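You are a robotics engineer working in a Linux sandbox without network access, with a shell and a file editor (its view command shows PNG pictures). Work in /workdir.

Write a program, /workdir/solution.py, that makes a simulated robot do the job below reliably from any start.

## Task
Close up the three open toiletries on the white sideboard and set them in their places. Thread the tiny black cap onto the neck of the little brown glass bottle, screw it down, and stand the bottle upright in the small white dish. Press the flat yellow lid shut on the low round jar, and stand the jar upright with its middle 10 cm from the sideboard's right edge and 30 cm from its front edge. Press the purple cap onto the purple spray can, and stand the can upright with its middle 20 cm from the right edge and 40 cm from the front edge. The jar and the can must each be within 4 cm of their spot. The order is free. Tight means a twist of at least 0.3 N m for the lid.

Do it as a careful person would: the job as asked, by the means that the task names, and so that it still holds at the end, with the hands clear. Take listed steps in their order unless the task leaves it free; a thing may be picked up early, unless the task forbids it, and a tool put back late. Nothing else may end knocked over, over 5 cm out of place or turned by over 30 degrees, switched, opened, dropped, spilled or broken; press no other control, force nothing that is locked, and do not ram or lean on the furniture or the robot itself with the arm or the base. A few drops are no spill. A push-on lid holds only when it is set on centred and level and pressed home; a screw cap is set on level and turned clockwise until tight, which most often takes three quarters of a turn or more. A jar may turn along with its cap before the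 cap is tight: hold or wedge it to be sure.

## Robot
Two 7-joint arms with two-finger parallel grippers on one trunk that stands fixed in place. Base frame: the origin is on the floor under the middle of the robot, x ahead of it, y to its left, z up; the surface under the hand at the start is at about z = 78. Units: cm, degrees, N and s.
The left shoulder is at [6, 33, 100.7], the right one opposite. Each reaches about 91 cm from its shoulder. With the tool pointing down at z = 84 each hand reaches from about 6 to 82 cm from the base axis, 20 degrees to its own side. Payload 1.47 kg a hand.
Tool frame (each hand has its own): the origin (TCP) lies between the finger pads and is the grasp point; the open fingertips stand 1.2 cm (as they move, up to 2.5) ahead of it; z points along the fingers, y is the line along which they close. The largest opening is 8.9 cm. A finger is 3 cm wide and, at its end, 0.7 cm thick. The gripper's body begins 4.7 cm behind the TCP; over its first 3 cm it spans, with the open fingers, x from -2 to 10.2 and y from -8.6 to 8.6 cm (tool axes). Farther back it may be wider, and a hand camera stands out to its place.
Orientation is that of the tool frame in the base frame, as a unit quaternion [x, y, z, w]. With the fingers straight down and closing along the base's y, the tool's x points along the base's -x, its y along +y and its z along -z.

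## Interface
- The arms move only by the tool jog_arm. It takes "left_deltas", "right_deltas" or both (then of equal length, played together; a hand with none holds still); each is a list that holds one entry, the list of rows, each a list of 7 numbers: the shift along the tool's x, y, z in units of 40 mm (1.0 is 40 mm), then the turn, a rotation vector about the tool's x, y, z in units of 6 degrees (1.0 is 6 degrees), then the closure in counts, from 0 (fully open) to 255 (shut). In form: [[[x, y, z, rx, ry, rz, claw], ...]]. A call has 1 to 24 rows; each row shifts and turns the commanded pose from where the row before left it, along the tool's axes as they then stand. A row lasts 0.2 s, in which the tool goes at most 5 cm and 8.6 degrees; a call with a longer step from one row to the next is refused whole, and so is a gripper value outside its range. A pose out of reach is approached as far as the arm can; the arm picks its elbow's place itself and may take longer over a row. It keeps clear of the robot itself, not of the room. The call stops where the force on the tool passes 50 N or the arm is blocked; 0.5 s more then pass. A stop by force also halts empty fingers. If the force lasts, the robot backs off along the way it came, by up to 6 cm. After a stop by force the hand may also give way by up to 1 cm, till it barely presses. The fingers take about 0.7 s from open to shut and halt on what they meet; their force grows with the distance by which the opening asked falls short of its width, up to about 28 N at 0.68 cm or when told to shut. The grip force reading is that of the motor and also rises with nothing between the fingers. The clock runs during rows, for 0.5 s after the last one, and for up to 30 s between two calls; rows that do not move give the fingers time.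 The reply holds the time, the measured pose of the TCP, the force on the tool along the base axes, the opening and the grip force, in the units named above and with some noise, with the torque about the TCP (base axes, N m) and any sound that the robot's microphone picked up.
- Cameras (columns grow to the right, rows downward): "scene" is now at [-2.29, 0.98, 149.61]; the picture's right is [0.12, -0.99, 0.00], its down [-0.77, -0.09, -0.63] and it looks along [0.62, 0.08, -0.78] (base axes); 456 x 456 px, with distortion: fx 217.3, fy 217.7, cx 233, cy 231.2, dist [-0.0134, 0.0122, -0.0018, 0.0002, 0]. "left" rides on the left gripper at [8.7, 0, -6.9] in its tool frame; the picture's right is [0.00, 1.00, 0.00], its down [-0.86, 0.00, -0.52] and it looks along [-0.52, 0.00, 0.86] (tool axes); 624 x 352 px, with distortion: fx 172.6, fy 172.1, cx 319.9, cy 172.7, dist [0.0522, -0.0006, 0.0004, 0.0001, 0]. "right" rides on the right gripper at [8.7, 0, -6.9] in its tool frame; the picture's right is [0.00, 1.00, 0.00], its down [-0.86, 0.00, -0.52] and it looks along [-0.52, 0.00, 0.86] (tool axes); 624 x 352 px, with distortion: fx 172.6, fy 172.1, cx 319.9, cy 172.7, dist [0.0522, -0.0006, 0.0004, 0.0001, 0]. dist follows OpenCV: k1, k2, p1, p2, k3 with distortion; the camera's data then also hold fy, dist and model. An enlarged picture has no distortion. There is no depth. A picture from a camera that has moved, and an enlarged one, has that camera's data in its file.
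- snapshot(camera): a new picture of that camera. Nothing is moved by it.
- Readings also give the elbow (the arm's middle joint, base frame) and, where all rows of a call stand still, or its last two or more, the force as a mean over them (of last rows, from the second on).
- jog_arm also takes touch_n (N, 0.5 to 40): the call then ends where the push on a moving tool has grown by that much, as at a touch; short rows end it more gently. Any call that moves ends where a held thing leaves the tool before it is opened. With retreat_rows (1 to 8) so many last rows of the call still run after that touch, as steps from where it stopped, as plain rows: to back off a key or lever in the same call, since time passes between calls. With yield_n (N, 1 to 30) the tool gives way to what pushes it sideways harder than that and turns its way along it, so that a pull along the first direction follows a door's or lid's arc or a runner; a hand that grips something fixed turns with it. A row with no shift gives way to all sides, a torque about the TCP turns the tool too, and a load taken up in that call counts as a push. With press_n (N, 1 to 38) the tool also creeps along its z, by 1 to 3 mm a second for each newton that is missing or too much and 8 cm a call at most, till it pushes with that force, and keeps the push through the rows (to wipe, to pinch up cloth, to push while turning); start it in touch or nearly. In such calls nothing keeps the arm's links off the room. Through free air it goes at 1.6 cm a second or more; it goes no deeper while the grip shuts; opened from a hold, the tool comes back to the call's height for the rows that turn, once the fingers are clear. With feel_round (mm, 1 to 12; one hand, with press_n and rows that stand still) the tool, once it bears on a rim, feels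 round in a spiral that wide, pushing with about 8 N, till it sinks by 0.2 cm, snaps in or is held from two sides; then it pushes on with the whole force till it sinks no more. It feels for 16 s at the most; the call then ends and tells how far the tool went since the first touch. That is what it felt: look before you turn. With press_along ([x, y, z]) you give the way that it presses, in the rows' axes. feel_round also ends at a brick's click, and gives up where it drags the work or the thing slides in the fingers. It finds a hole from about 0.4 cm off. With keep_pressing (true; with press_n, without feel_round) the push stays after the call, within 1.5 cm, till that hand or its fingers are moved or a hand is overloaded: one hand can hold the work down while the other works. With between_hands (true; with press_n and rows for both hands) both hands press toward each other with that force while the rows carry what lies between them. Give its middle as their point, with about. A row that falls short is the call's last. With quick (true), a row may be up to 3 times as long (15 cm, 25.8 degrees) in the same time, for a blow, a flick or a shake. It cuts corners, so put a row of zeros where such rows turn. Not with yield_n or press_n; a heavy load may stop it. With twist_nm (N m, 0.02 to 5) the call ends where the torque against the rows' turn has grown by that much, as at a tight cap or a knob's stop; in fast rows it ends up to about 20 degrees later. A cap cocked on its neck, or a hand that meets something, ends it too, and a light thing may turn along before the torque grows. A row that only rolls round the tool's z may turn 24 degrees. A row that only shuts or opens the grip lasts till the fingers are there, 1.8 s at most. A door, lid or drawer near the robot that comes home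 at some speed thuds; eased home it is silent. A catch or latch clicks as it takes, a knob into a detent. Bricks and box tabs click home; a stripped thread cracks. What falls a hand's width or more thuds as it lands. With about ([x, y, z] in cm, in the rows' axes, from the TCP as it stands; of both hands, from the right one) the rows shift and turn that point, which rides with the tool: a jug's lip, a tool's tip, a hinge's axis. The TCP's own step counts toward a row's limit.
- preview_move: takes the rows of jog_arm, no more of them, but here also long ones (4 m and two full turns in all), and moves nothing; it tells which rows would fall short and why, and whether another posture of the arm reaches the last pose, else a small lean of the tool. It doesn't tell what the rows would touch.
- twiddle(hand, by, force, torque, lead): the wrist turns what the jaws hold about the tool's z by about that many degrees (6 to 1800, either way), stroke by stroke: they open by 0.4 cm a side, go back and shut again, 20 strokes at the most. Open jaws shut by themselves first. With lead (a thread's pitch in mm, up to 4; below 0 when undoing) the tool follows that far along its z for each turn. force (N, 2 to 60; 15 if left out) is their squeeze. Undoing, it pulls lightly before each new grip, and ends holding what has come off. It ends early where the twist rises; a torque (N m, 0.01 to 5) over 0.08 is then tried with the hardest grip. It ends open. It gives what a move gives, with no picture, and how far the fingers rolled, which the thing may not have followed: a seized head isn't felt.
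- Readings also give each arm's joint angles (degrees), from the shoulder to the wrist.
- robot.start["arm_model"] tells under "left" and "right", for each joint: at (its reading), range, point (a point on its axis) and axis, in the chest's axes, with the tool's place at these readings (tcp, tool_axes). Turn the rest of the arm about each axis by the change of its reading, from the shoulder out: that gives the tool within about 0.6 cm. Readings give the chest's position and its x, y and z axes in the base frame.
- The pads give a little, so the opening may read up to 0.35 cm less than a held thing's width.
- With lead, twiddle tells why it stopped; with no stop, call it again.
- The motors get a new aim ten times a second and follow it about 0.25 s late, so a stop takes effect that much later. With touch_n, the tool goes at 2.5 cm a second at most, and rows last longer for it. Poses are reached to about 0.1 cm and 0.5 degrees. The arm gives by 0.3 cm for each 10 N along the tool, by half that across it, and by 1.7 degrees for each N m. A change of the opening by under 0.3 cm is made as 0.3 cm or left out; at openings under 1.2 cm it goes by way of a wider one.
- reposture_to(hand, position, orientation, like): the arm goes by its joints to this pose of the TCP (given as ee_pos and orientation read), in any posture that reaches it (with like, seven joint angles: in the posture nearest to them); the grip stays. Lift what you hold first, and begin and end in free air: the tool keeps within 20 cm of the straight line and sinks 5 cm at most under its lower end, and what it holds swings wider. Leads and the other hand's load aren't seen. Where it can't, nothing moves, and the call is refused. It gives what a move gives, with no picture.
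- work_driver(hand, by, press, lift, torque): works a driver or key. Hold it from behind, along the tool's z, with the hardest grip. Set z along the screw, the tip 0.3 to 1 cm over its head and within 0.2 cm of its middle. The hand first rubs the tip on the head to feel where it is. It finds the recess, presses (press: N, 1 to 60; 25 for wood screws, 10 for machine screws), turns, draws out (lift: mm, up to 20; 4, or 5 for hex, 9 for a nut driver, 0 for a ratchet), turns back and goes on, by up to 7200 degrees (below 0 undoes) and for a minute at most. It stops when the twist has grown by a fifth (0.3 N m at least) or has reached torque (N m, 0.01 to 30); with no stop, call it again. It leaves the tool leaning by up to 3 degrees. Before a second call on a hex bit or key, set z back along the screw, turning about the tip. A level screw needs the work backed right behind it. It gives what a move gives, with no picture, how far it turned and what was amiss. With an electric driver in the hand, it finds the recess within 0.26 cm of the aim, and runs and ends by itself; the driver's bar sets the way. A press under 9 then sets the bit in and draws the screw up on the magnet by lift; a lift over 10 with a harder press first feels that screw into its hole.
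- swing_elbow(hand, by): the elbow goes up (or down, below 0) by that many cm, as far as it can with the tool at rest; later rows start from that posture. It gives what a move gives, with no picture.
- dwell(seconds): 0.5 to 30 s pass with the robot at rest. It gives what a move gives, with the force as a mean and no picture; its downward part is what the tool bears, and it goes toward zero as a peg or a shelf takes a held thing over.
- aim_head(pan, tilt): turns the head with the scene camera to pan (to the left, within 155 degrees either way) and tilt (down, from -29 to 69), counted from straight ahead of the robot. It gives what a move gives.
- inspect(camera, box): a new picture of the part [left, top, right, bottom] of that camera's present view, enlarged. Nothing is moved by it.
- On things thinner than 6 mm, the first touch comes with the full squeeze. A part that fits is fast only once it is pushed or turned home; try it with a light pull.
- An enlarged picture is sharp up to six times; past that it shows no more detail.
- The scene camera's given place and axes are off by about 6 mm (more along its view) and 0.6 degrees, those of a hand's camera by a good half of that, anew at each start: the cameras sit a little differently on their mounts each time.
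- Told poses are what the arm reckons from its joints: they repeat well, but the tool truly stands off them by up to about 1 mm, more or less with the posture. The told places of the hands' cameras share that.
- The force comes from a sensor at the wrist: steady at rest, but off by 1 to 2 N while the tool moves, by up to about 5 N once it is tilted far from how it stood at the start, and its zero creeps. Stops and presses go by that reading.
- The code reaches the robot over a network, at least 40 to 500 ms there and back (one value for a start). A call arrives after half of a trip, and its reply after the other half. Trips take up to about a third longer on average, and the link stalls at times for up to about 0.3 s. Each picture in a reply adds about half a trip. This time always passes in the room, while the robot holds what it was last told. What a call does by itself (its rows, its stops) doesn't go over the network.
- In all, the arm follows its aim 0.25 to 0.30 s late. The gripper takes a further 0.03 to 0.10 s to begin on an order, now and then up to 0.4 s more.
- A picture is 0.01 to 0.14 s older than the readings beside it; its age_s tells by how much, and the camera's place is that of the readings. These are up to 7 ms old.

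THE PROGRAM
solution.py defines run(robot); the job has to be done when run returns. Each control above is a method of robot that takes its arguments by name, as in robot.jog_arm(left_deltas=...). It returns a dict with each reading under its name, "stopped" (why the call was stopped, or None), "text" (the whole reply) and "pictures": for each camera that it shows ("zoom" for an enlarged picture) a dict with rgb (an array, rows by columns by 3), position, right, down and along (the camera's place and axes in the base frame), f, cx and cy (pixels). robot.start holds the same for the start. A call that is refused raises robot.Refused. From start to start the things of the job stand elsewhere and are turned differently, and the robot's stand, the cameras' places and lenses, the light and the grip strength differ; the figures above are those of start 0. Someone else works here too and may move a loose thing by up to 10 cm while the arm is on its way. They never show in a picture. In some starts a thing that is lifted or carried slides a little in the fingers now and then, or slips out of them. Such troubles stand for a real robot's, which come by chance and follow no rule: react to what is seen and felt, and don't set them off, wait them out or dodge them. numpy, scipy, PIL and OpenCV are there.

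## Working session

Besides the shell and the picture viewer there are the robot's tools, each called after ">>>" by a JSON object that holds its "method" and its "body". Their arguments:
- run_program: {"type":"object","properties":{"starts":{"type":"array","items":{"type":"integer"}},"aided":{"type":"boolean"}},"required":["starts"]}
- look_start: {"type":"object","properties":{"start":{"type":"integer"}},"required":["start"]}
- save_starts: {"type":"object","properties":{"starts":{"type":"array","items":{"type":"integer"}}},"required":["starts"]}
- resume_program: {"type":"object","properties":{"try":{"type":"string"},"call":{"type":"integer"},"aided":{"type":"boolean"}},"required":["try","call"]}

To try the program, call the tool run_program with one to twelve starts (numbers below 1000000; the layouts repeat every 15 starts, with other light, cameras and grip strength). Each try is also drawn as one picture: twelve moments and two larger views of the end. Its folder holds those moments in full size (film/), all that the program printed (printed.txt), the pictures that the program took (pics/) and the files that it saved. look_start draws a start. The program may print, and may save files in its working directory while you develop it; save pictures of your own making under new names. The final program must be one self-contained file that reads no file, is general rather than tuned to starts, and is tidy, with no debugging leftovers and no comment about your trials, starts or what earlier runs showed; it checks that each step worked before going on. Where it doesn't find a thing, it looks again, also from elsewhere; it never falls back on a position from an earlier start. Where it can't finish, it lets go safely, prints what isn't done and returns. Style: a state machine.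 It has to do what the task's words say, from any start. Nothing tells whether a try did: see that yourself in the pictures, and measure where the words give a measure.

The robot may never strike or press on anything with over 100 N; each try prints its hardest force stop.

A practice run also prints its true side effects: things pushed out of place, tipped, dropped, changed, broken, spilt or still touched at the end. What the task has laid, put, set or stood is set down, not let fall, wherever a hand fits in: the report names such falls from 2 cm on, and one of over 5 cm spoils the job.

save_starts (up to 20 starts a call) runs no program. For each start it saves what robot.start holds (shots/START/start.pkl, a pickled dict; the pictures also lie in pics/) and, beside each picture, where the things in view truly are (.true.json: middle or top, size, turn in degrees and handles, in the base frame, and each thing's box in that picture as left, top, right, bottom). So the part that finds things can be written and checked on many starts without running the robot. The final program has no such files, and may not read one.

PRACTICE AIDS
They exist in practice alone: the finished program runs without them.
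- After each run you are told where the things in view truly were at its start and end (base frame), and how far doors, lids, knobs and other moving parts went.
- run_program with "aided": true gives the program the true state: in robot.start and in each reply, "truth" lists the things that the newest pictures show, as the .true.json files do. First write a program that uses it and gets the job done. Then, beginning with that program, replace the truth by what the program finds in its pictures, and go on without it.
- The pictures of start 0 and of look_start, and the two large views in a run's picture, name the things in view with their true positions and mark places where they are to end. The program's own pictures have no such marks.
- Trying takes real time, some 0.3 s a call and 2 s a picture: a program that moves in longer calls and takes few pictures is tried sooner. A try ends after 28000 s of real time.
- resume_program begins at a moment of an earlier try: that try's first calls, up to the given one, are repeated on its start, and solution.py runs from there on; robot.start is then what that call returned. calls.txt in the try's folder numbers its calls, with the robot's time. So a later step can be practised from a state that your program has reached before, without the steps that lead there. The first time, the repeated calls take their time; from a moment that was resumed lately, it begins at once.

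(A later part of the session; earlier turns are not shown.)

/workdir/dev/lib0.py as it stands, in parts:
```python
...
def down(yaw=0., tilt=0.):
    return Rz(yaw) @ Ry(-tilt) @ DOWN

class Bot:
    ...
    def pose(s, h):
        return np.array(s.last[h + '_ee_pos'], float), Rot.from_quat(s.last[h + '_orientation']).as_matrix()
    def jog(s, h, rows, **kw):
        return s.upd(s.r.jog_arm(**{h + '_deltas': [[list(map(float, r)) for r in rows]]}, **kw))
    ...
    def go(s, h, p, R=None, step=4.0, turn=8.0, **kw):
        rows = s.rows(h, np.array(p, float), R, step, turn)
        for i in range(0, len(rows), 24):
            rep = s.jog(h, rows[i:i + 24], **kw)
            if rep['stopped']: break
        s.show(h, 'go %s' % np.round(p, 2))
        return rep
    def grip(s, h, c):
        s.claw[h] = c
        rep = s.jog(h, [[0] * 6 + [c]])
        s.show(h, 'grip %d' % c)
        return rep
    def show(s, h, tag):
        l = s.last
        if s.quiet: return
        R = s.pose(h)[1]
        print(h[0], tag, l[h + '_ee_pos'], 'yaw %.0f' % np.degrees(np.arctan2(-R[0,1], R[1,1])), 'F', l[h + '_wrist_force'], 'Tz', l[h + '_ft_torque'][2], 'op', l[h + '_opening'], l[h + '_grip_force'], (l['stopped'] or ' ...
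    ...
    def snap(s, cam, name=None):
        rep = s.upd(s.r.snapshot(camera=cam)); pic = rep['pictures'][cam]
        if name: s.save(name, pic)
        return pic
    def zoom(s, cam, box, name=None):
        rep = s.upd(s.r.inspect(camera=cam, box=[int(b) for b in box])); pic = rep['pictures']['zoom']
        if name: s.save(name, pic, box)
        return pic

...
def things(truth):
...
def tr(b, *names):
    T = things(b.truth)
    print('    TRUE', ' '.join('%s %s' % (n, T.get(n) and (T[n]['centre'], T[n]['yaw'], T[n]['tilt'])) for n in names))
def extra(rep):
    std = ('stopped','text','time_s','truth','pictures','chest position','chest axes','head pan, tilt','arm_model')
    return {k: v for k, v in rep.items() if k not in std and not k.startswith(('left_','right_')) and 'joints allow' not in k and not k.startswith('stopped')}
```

View /workdir/view/a.png

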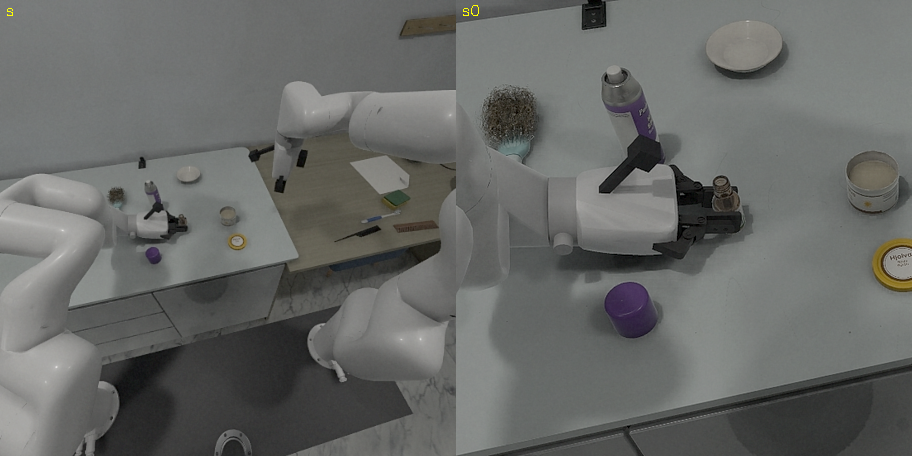

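```bash
cd /workdir/dev && cat >> lib0.py <<'E'
def nudge(b, h, d, still=1, **kw):
    R = b.pose(h)[1]
    return b.jog(h, [list(R.T @ np.array(d) / 4) + [0,0,0,b.claw[h]]] + [[0]*6+[b.claw[h]]]*still, **kw)
def settle(b, h, p, tol=0.04):
    for i in range(6):
        e = np.array(p) - b.pose(h)[0]
        if np.abs(e).max() < tol: break
        nudge(b, h, e)
    print('    settled', i, np.round(e,2))
E
cat > e7.py <<'E'
def run(robot):
    b = Bot(robot)
    T = things(robot.start['truth'])
    c = T['black']['centre']; j = T['bottle']['centre']
    b.quiet = True
    b.go('left', [45,30,112], down())
    b.go('right', [c[0],c[1],100], down(-120))
    b.go('right', [c[0],c[1],92], down(-270))
    b.grip('right', 120)
    b.go('right', [c[0],c[1],80.8], down(-270), step=2)
    settle(b,'right', [c[0],c[1],80.8])
    b.grip('right', 255); tr(b,'black')
    b.go('right', [c[0],c[1],84], down(-270), step=2)
    b.go('right', [c[0],c[1]-5,92], down(-270), step=2)
    b.grip('left', 90)
    b.go('left', [j[0],j[1]+10,105], down(90,-80))
    b.go('left', [j[0],j[1]+7,83], down(90,-80))
    b.quiet = False
    b.go('left', [j[0],j[1]+7,81], down(90,-80), step=0.2, touch_n=3)
    b.go('left', [j[0],j[1]+7,82.5], down(90,-80))
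    b.go('left', [j[0],j[1]+1.2,82.5], down(90,-80), step=1)
    settle(b,'left', [j[0],j[1]+1.2,82.5])
    b.grip('left', 255); b.snap('left'); tr(b,'bottle')
    j = things(b.truth)['bottle']['centre']
    b.go('right', [j[0],j[1],90], down(-300), step=2)
    settle(b,'right', [j[0]+0.15,j[1],89.2])
    b.snap('scene'); tr(b,'black','bottle')
    b.go('right', [j[0]+0.15,j[1],87], down(-300), step=0.15, touch_n=3); tr(b,'black','bottle')
    b.jog('right', [[0]*6+[255]]*3, press_n=8, feel_round=4); b.show('right','feel'); tr(b,'black','bottle')
    b.zoom('left',[240,100,400,260],'l1')
E
cat lib0.py e7.py > ../solution.py
```

```text
(no output)
```

>>> {"method": "run_program", "body": {"starts": [7], "aided": true}}

```text
start 7: the program ran to its end; ended at 55 s after 34 calls; force stops 0; side effects: essential oil is still touched; essential oil/cap is still touched; picture: runs/008_start7/film.png
truly, at the start (base frame, cm): oil dropper bottle middle [56.7, 3.5, 82.0], turned -157.0 degrees; trinket dish middle [86.7, -2.1, 79.2], turned 2.0 degrees; body butter jar middle [57.0, -14.0, 80.5], turned -150.0 degrees; white sideboard top top [68.0, 40.0, 78.0], turned -90.0 degrees; hair spray can middle [69.3, 12.7, 85.7], turned -3.0 degrees; lid middle [46.0, 15.0, 80.1], turned -90.0 degrees; lid middle [46.0, -15.0, 78.5], turned -90.0 degrees; lid middle [47.0, 0.0, 78.9], turned -90.0 degrees
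truly, at the end (base frame, cm): oil dropper bottle middle [56.7, 3.6, 82.0], turned -160.0 degrees; trinket dish middle [86.7, -2.1, 79.2], turned 2.0 degrees; body butter jar middle [57.0, -14.0, 80.5], turned -150.0 degrees; hair spray can middle [69.3, 12.7, 85.7], turned -3.0 degrees; lid middle [56.7, 3.7, 85.8], turned -120.0 degrees; lid middle [46.0, 15.0, 80.1], turned -90.0 degrees; lid middle [46.0, -15.0, 78.5], turned -90.0 degrees; hairbrush middle [72.4, 29.0, 79.6], turned 1.0 degrees; hair clump middle [79.6, 29.2, 81.4]; sideboard top drawer middle [54.2, 40.2, 64.0], slid to 0.0 (shut 0.0, open 40.0); sideboard right door middle [35.2, -6.6, 45.9], turned to 0.0 degrees (shut 0.0, open 88.0)
truly, parts that move: sideboard right door turns from 0 (shut) to 88 (open) degrees: 0 at the start, 0 to 0 on the way, 0 at the end; sideboard top drawer slides from 0 (shut) to 400 (open) mm: 0 at the start, 0 to 0 on the way, 0 at the end
    settled 1 [ 0.02 -0.03 -0.02]
    TRUE black ([47.0, 0.0, 78.9], -90.0, 0)
l go [56.7 10.5 81. ] [56.86, 10.59, 81.95] yaw 90 F [-0.7, -0.7, -0.9] Tz 0.1 op 5.81 0.0  as was asked; the commanded p 
l go [56.7 10.5 82.5] [56.64, 10.5, 82.5] yaw 90 F [-0.8, -0.2, -1.3] Tz 0.11 op 5.81 0.1  
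l go [56.7  4.7 82.5] [56.7, 4.57, 82.57] yaw 90 F [-0.9, -0.5, -0.8] Tz 0.13 op 5.81 0.1  
    settled 5 [0.   0.06 0.03]
l grip 255 [56.64, 4.79, 82.59] yaw 90 F [-0.9, -0.5, -1.0] Tz 0.11 op 3.12 28.0  
    TRUE bottle ([56.6, 3.5, 82.0], -158.0, 0)
r go [56.6  3.5 90. ] [56.64, 3.43, 89.99] yaw 60 F [0.2, -0.4, -0.1] Tz -0.01 op 2.31 27.5  
    settled 5 [ 0.05 -0.05 -0.02]
    TRUE black ([56.8, 3.4, 87.3], -120.0, 1) bottle ([56.6, 3.5, 82.0], -158.0, 0)
r go [56.75  3.5  87.  ] [56.78, 3.44, 88.8] yaw 60 F [0.2, -0.1, 0.5] Tz 0.0 op 2.31 27.7  as was asked; the commanded p 
    TRUE black ([56.8, 3.4, 86.9], -120.0, 1) bottle ([56.6, 3.5, 82.0], -158.0, 0)
r feel [56.74, 3.8, 87.71] yaw 60 F [-0.5, -0.5, 0.7] Tz -0.02 op 2.31 27.8 stopped in row 3 (right hand): it sank and bears again, or is held from two sides; the commanded pose is now the measured one {'the right tool went since the first touch': [-0.1, 0.35, -1.09]}
    TRUE black ([56.7, 3.7, 85.8], -120.0, 2) bottle ([56.7, 3.6, 82.0], -160.0, 2)
```

```bash
cd /workdir && R=$(ls -d runs/* | tail -1); echo $R; tail -4 $R/calls.txt
```

```text
runs/008_start7
31 46.6 s snapshot
32 48.2 s jog_arm
33 55.0 s jog_arm
34 55.2 s inspect
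```

```bash
cd /workdir/dev && cat > e8.py <<'E'
def run(robot):
    b = Bot(robot); b.claw={'left':255,'right':255}
    b.quiet=True
    p = b.pose('right')[0]
    b.go('right', [56.65,3.5,p[2]], None); b.snap('left'); tr(b,'black','bottle')
    for k in range(8):
        b.grip('right', 160)
        b.jog('right', [[0,0,0,0,0,-2.5,160]]*4)
        b.grip('right', 255)
        for i in range(3):
            rep = b.jog('right', [[0,0,0,0,0,20/6/4,255]]*4, press_n=4)
            l = b.last
            T = things(b.truth)
            print(k, l['right_ee_pos'], 'F', l['right_wrist_force'], 'Tr', l['right_ft_torque'][2], 'Tl', l['left_ft_torque'][2], 'op', l['right_opening'], 'cap', T['black']['centre'], T['black']['yaw'], T['black']['tilt'], 'bot', T['bottle']['yaw'], T['bottle']['tilt'], extra(l) or '', l['stopped'] or '')
E
cat lib0.py e8.py > ../solution.py
```

```text
(no output)
```

>>> {"method": "resume_program", "body": {"try": "008_start7", "call": 34, "aided": true}}

```text
start 7: the program ran to its end; ended at 124 s after 50 calls; force stops 0; side effects: essential oil is still touched; essential oil/cap is still touched; picture: runs/009_start7/film.png
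truly, at the start (base frame, cm): oil dropper bottle middle [56.7, 3.5, 82.0], turned -157.0 degrees; trinket dish middle [86.7, -2.1, 79.2], turned 2.0 degrees; body butter jar middle [57.0, -14.0, 80.5], turned -150.0 degrees; white sideboard top top [68.0, 40.0, 78.0], turned -90.0 degrees; hair spray can middle [69.3, 12.7, 85.7], turned -3.0 degrees; lid middle [46.0, 15.0, 80.1], turned -90.0 degrees; lid middle [46.0, -15.0, 78.5], turned -90.0 degrees; lid middle [47.0, 0.0, 78.9], turned -90.0 degrees
truly, at the end (base frame, cm): oil dropper bottle middle [56.6, 3.4, 82.1], turned 111.0 degrees; trinket dish middle [86.7, -2.1, 79.2], turned 2.0 degrees; body butter jar middle [57.0, -14.0, 80.5], turned -150.0 degrees; hair spray can middle [69.3, 12.7, 85.7], turned -3.0 degrees; lid middle [56.6, 3.2, 85.5], turned -119.0 degrees; lid middle [46.0, 15.0, 80.1], turned -90.0 degrees; lid middle [46.0, -15.0, 78.5], turned -90.0 degrees; hairbrush middle [72.4, 29.0, 79.6], turned 1.0 degrees; hair clump middle [79.6, 29.2, 81.4]; sideboard top drawer middle [54.2, 40.2, 64.0], slid to 0.0 (shut 0.0, open 40.0); sideboard right door middle [35.2, -6.6, 45.9], turned to 0.0 degrees (shut 0.0, open 88.0)
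truly, parts that move: sideboard right door turns from 0 (shut) to 88 (open) degrees: 0 at the start, 0 to 0 on the way, 0 at the end; sideboard top drawer slides from 0 (shut) to 400 (open) mm: 0 at the start, 0 to 0 on the way, 0 at the end
.02 Tl 0.11 op 2.35 cap [56.8, 3.7, 85.7] -160.0 2 bot -160.0 2  
0 [56.64, 3.58, 87.61] F [-1.7, 0.2, 3.8] Tr 0.03 Tl 0.1 op 2.35 cap [56.8, 3.7, 85.7] -180.0 1 bot -160.0 2  
1 [56.76, 3.55, 87.39] F [-0.5, -0.8, 4.6] Tr 0.03 Tl 0.11 op 2.35 cap [56.7, 3.7, 85.7] 160.0 1 bot -160.0 1  
1 [56.7, 3.55, 87.39] F [-1.1, -1.2, 5.2] Tr 0.01 Tl 0.1 op 2.35 cap [56.7, 3.7, 85.7] 140.0 1 bot -160.0 1  
1 [56.66, 3.55, 87.37] F [-0.9, 0.4, 3.8] Tr 0.03 Tl 0.05 op 2.35 cap [56.8, 3.7, 85.6] 120.0 1 bot -160.0 1  
2 [56.74, 3.56, 87.15] F [0.8, 0.8, 3.4] Tr 0.02 Tl 0.1 op 2.31 cap [56.7, 3.7, 85.6] 100.0 1 bot -161.0 1  
2 [56.72, 3.57, 87.13] F [-0.9, -1.5, 4.9] Tr 0.03 Tl 0.11 op 2.31 cap [56.8, 3.7, 85.6] 80.0 1 bot -161.0 1  
2 [56.67, 3.57, 87.1] F [-1.4, -0.5, 3.7] Tr 0.03 Tl 0.13 op 2.31 cap [56.8, 3.7, 85.6] 60.0 1 bot -161.0 1  
3 [56.77, 3.54, 86.84] F [-0.9, -0.4, 4.1] Tr 0.02 Tl 0.1 op 2.35 cap [56.7, 3.7, 85.5] 39.0 1 bot -161.0 1  
3 [56.71, 3.54, 86.82] F [-1.4, -0.7, 3.6] Tr 0.02 Tl 0.15 op 2.35 cap [56.7, 3.7, 85.5] 20.0 1 bot -161.0 1  
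3 [56.7, 3.57, 86.8] F [-2.7, -0.9, 3.8] Tr 0.02 Tl 0.14 op 2.35 cap [56.8, 3.7, 85.5] -1.0 1 bot -161.0 1  
4 [56.72, 3.58, 86.61] F [0.6, -0.1, 4.4] Tr 0.34 Tl -0.23 op 2.31 cap [56.7, 3.7, 85.5] -20.0 1 bot -164.0 1  
4 [56.66, 3.48, 86.58] F [-1.0, -1.7, 4.2] Tr 0.54 Tl -0.42 op 2.35 cap [56.7, 3.6, 85.5] -37.0 1 bot -167.0 1  
4 [56.67, 3.63, 86.58] F [-0.1, 0.0, 3.5] Tr 0.57 Tl -0.48 op 2.31 cap [56.6, 3.5, 85.5] -38.0 1 bot -167.0 1  
5 [56.63, 3.58, 86.5] F [-0.7, 0.6, 4.5] Tr 0.51 Tl -0.35 op 2.35 cap [56.7, 3.5, 85.5] -39.0 1 bot -169.0 1  
5 [56.6, 3.65, 86.54] F [0.6, 1.6, 3.7] Tr 0.51 Tl -0.43 op 2.31 cap [56.6, 3.3, 85.5] -46.0 1 bot -175.0 1  
5 [56.74, 3.62, 86.56] F [1.2, 1.5, 3.8] Tr 0.5 Tl -0.39 op 2.31 cap [56.6, 3.3, 85.5] -66.0 1 bot 164.0 1  
6 [56.68, 3.47, 86.49] F [0.2, -1.8, 4.2] Tr 0.52 Tl -0.43 op 2.35 cap [56.7, 3.6, 85.5] -68.0 0 bot 163.0 0  
6 [56.63, 3.58, 86.57] F [0.5, -0.2, 3.3] Tr 0.58 Tl -0.5 op 2.31 cap [56.6, 3.4, 85.5] -71.0 0 bot 160.0 0  
6 [56.7, 3.63, 86.48] F [2.3, 1.1, 3.4] Tr 0.22 Tl -0.17 op 2.31 cap [56.6, 3.5, 85.5] -91.0 0 bot 140.0 0  
7 [56.59, 3.65, 86.5] F [-0.4, -0.9, 4.7] Tr 0.62 Tl -0.56 op 2.35 cap [56.6, 3.5, 85.5] -97.0 1 bot 134.0 1  
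7 [56.63, 3.68, 86.55] F [1.0, 1.2, 3.9] Tr 0.52 Tl -0.44 op 2.31 cap [56.6, 3.3, 85.6] -101.0 2 bot 130.0 2  
7 [56.77, 3.57, 86.52] F [2.4, 1.0, 4.2] Tr 0.27 Tl -0.19 op 2.31 cap [56.6, 3.2, 85.5] -119.0 3 bot 111.0 3
```

```bash
cd /workdir/dev && cat > e9.py <<'E'
def run(robot):
    b = Bot(robot); b.quiet=True
    T = things(robot.start['truth'])
    b.go('left', [30,50,112], down())
    b.go('right', [45,-5,105], down(-120))
    b.go('right', [45,-5,105], down(-270))
    R = down(-270)
    cmd = np.array([45,-5,105.])
    def mv(p, n, still=0, tag=''):
        nonlocal cmd
        p=np.array(p,float)
        b.jog('right', [list(R.T@(p-cmd)/n/4)+[0,0,0,0]]*n+[[0]*7]*still); cmd=p
        q,M=b.pose('right')
        print(tag, n, still, np.round(q-cmd,2), np.round(np.degrees(Rot.from_matrix(M@R.T).as_rotvec()),1))
        return q
    for n,still in [(2,0),(2,3),(10,0),(10,3)]:
        mv([48,-2,105],n,still,'side'); mv([45,-5,105],n,still,'back')
        for k in range(5): mv(cmd+[0,0,-0.5],n,still,'down')
        mv([45,-5,105],n,still,'up')
    for k in range(8): mv(cmd+[0.03,0,0],1,0,'tiny')
E
cat lib0.py e9.py > ../solution.py
```

```text
(no output)
```

>>> {"method": "run_program", "body": {"starts": [7], "aided": true}}

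```text
start 7: the program ran to its end; ended at 88 s after 43 calls; force stops 0; side effects: none; picture: runs/010_start7/film.png
truly, at the start (base frame, cm): oil dropper bottle middle [56.7, 3.5, 82.0], turned -157.0 degrees; trinket dish middle [86.7, -2.1, 79.2], turned 2.0 degrees; body butter jar middle [57.0, -14.0, 80.5], turned -150.0 degrees; white sideboard top top [68.0, 40.0, 78.0], turned -90.0 degrees; hair spray can middle [69.3, 12.7, 85.7], turned -3.0 degrees; lid middle [46.0, 15.0, 80.1], turned -90.0 degrees; lid middle [46.0, -15.0, 78.5], turned -90.0 degrees; lid middle [47.0, 0.0, 78.9], turned -90.0 degrees
truly, at the end (base frame, cm): oil dropper bottle middle [56.7, 3.5, 82.0], turned -157.0 degrees; trinket dish middle [86.7, -2.1, 79.2], turned 2.0 degrees; body butter jar middle [57.0, -14.0, 80.5], turned -150.0 degrees; white sideboard top top [68.0, 40.0, 78.0], turned -90.0 degrees; hair spray can middle [69.3, 12.7, 85.7], turned -3.0 degrees; lid middle [47.0, 0.0, 78.9], turned -90.0 degrees; lid middle [46.0, -15.0, 78.5], turned -90.0 degrees; lid middle [46.0, 15.0, 80.1], turned -90.0 degrees
side 2 0 [ 0.   -0.01 -0.06] [-0.2  0.1  0.2]
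back 2 0 [ 0.02  0.   -0.02] [-0.2 -0.   0.3]
down 2 0 [0.01 0.01 0.01] [-0.2  0.1  0.3]
down 2 0 [ 0.04  0.   -0.01] [-0.2  0.1  0.2]
down 2 0 [ 0.   -0.01 -0.09] [-0.2  0.1  0.2]
down 2 0 [ 0.01 -0.03 -0.01] [-0.2  0.1  0.2]
down 2 0 [ 0.    0.   -0.05] [-0.2  0.1  0.2]
up 2 0 [0.   0.   0.07] [-0.2 -0.   0.2]
side 2 3 [ 0.01  0.02 -0.05] [-0.2  0.1  0.2]
back 2 3 [ 0.02  0.05 -0.02] [-0.2  0.1  0.2]
down 2 3 [ 0.01  0.02 -0.04] [-0.2  0.1  0.2]
down 2 3 [0.01 0.02 0.03] [-0.2  0.1  0.2]
down 2 3 [ 0.03  0.02 -0.01] [-0.2  0.1  0.2]
down 2 3 [0.03 0.   0.03] [-0.2  0.1  0.2]
down 2 3 [ 0.03  0.02 -0.01] [-0.2  0.1  0.2]
up 2 3 [ 0.01  0.   -0.01] [-0.2  0.1  0.2]
side 10 0 [-0.03  0.03 -0.01] [-0.2  0.1  0.2]
back 10 0 [-0.01  0.04 -0.06] [-0.2  0.1  0.2]
down 10 0 [-0.03  0.04 -0.01] [-0.2  0.1  0.2]
down 10 0 [-0.02  0.04  0.  ] [-0.2  0.1  0.2]
down 10 0 [-0.04  0.02 -0.07] [-0.2  0.1  0.2]
down 10 0 [-0.03  0.05 -0.06] [-0.2  0.1  0.2]
down 10 0 [-0.03  0.04  0.04] [-0.2  0.1  0.2]
up 10 0 [ 0.01  0.   -0.01] [-0.2 -0.   0.2]
side 10 3 [ 0.    0.   -0.01] [-0.2  0.1  0.2]
back 10 3 [0.02 0.05 0.01] [-0.2  0.1  0.2]
down 10 3 [-0.03  0.    0.01] [-0.2  0.1  0.2]
down 10 3 [0.   0.03 0.02] [-0.2  0.1  0.2]
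down 10 3 [-0.02  0.    0.  ] [-0.2  0.1  0.2]
down 10 3 [ 0.    0.   -0.05] [-0.2  0.1  0.2]
down 10 3 [ 0.01 -0.01  0.03] [-0.2  0.1  0.2]
up 10 3 [ 0.01 -0.01 -0.03] [-0.2  0.1  0.2]
tiny 1 0 [-0.02 -0.01 -0.03] [-0.2  0.1  0.2]
tiny 1 0 [-0.05 -0.01 -0.03] [-0.2  0.1  0.2]
tiny 1 0 [ 0.01 -0.03 -0.03] [-0.2  0.1  0.2]
tiny 1 0 [-0.02 -0.02 -0.04] [-0.2  0.1  0.2]
tiny 1 0 [-0.05 -0.02 -0.03] [-0.2  0.1  0.2]
tiny 1 0 [-0.02 -0.01  0.01] [-0.2  0.1  0.2]
tiny 1 0 [-0.07 -0.01 -0.01] [-0.2  0.1  0.2]
tiny 1 0 [ 0.01 -0.02  0.  ] [-0.2  0.1  0.2]
```

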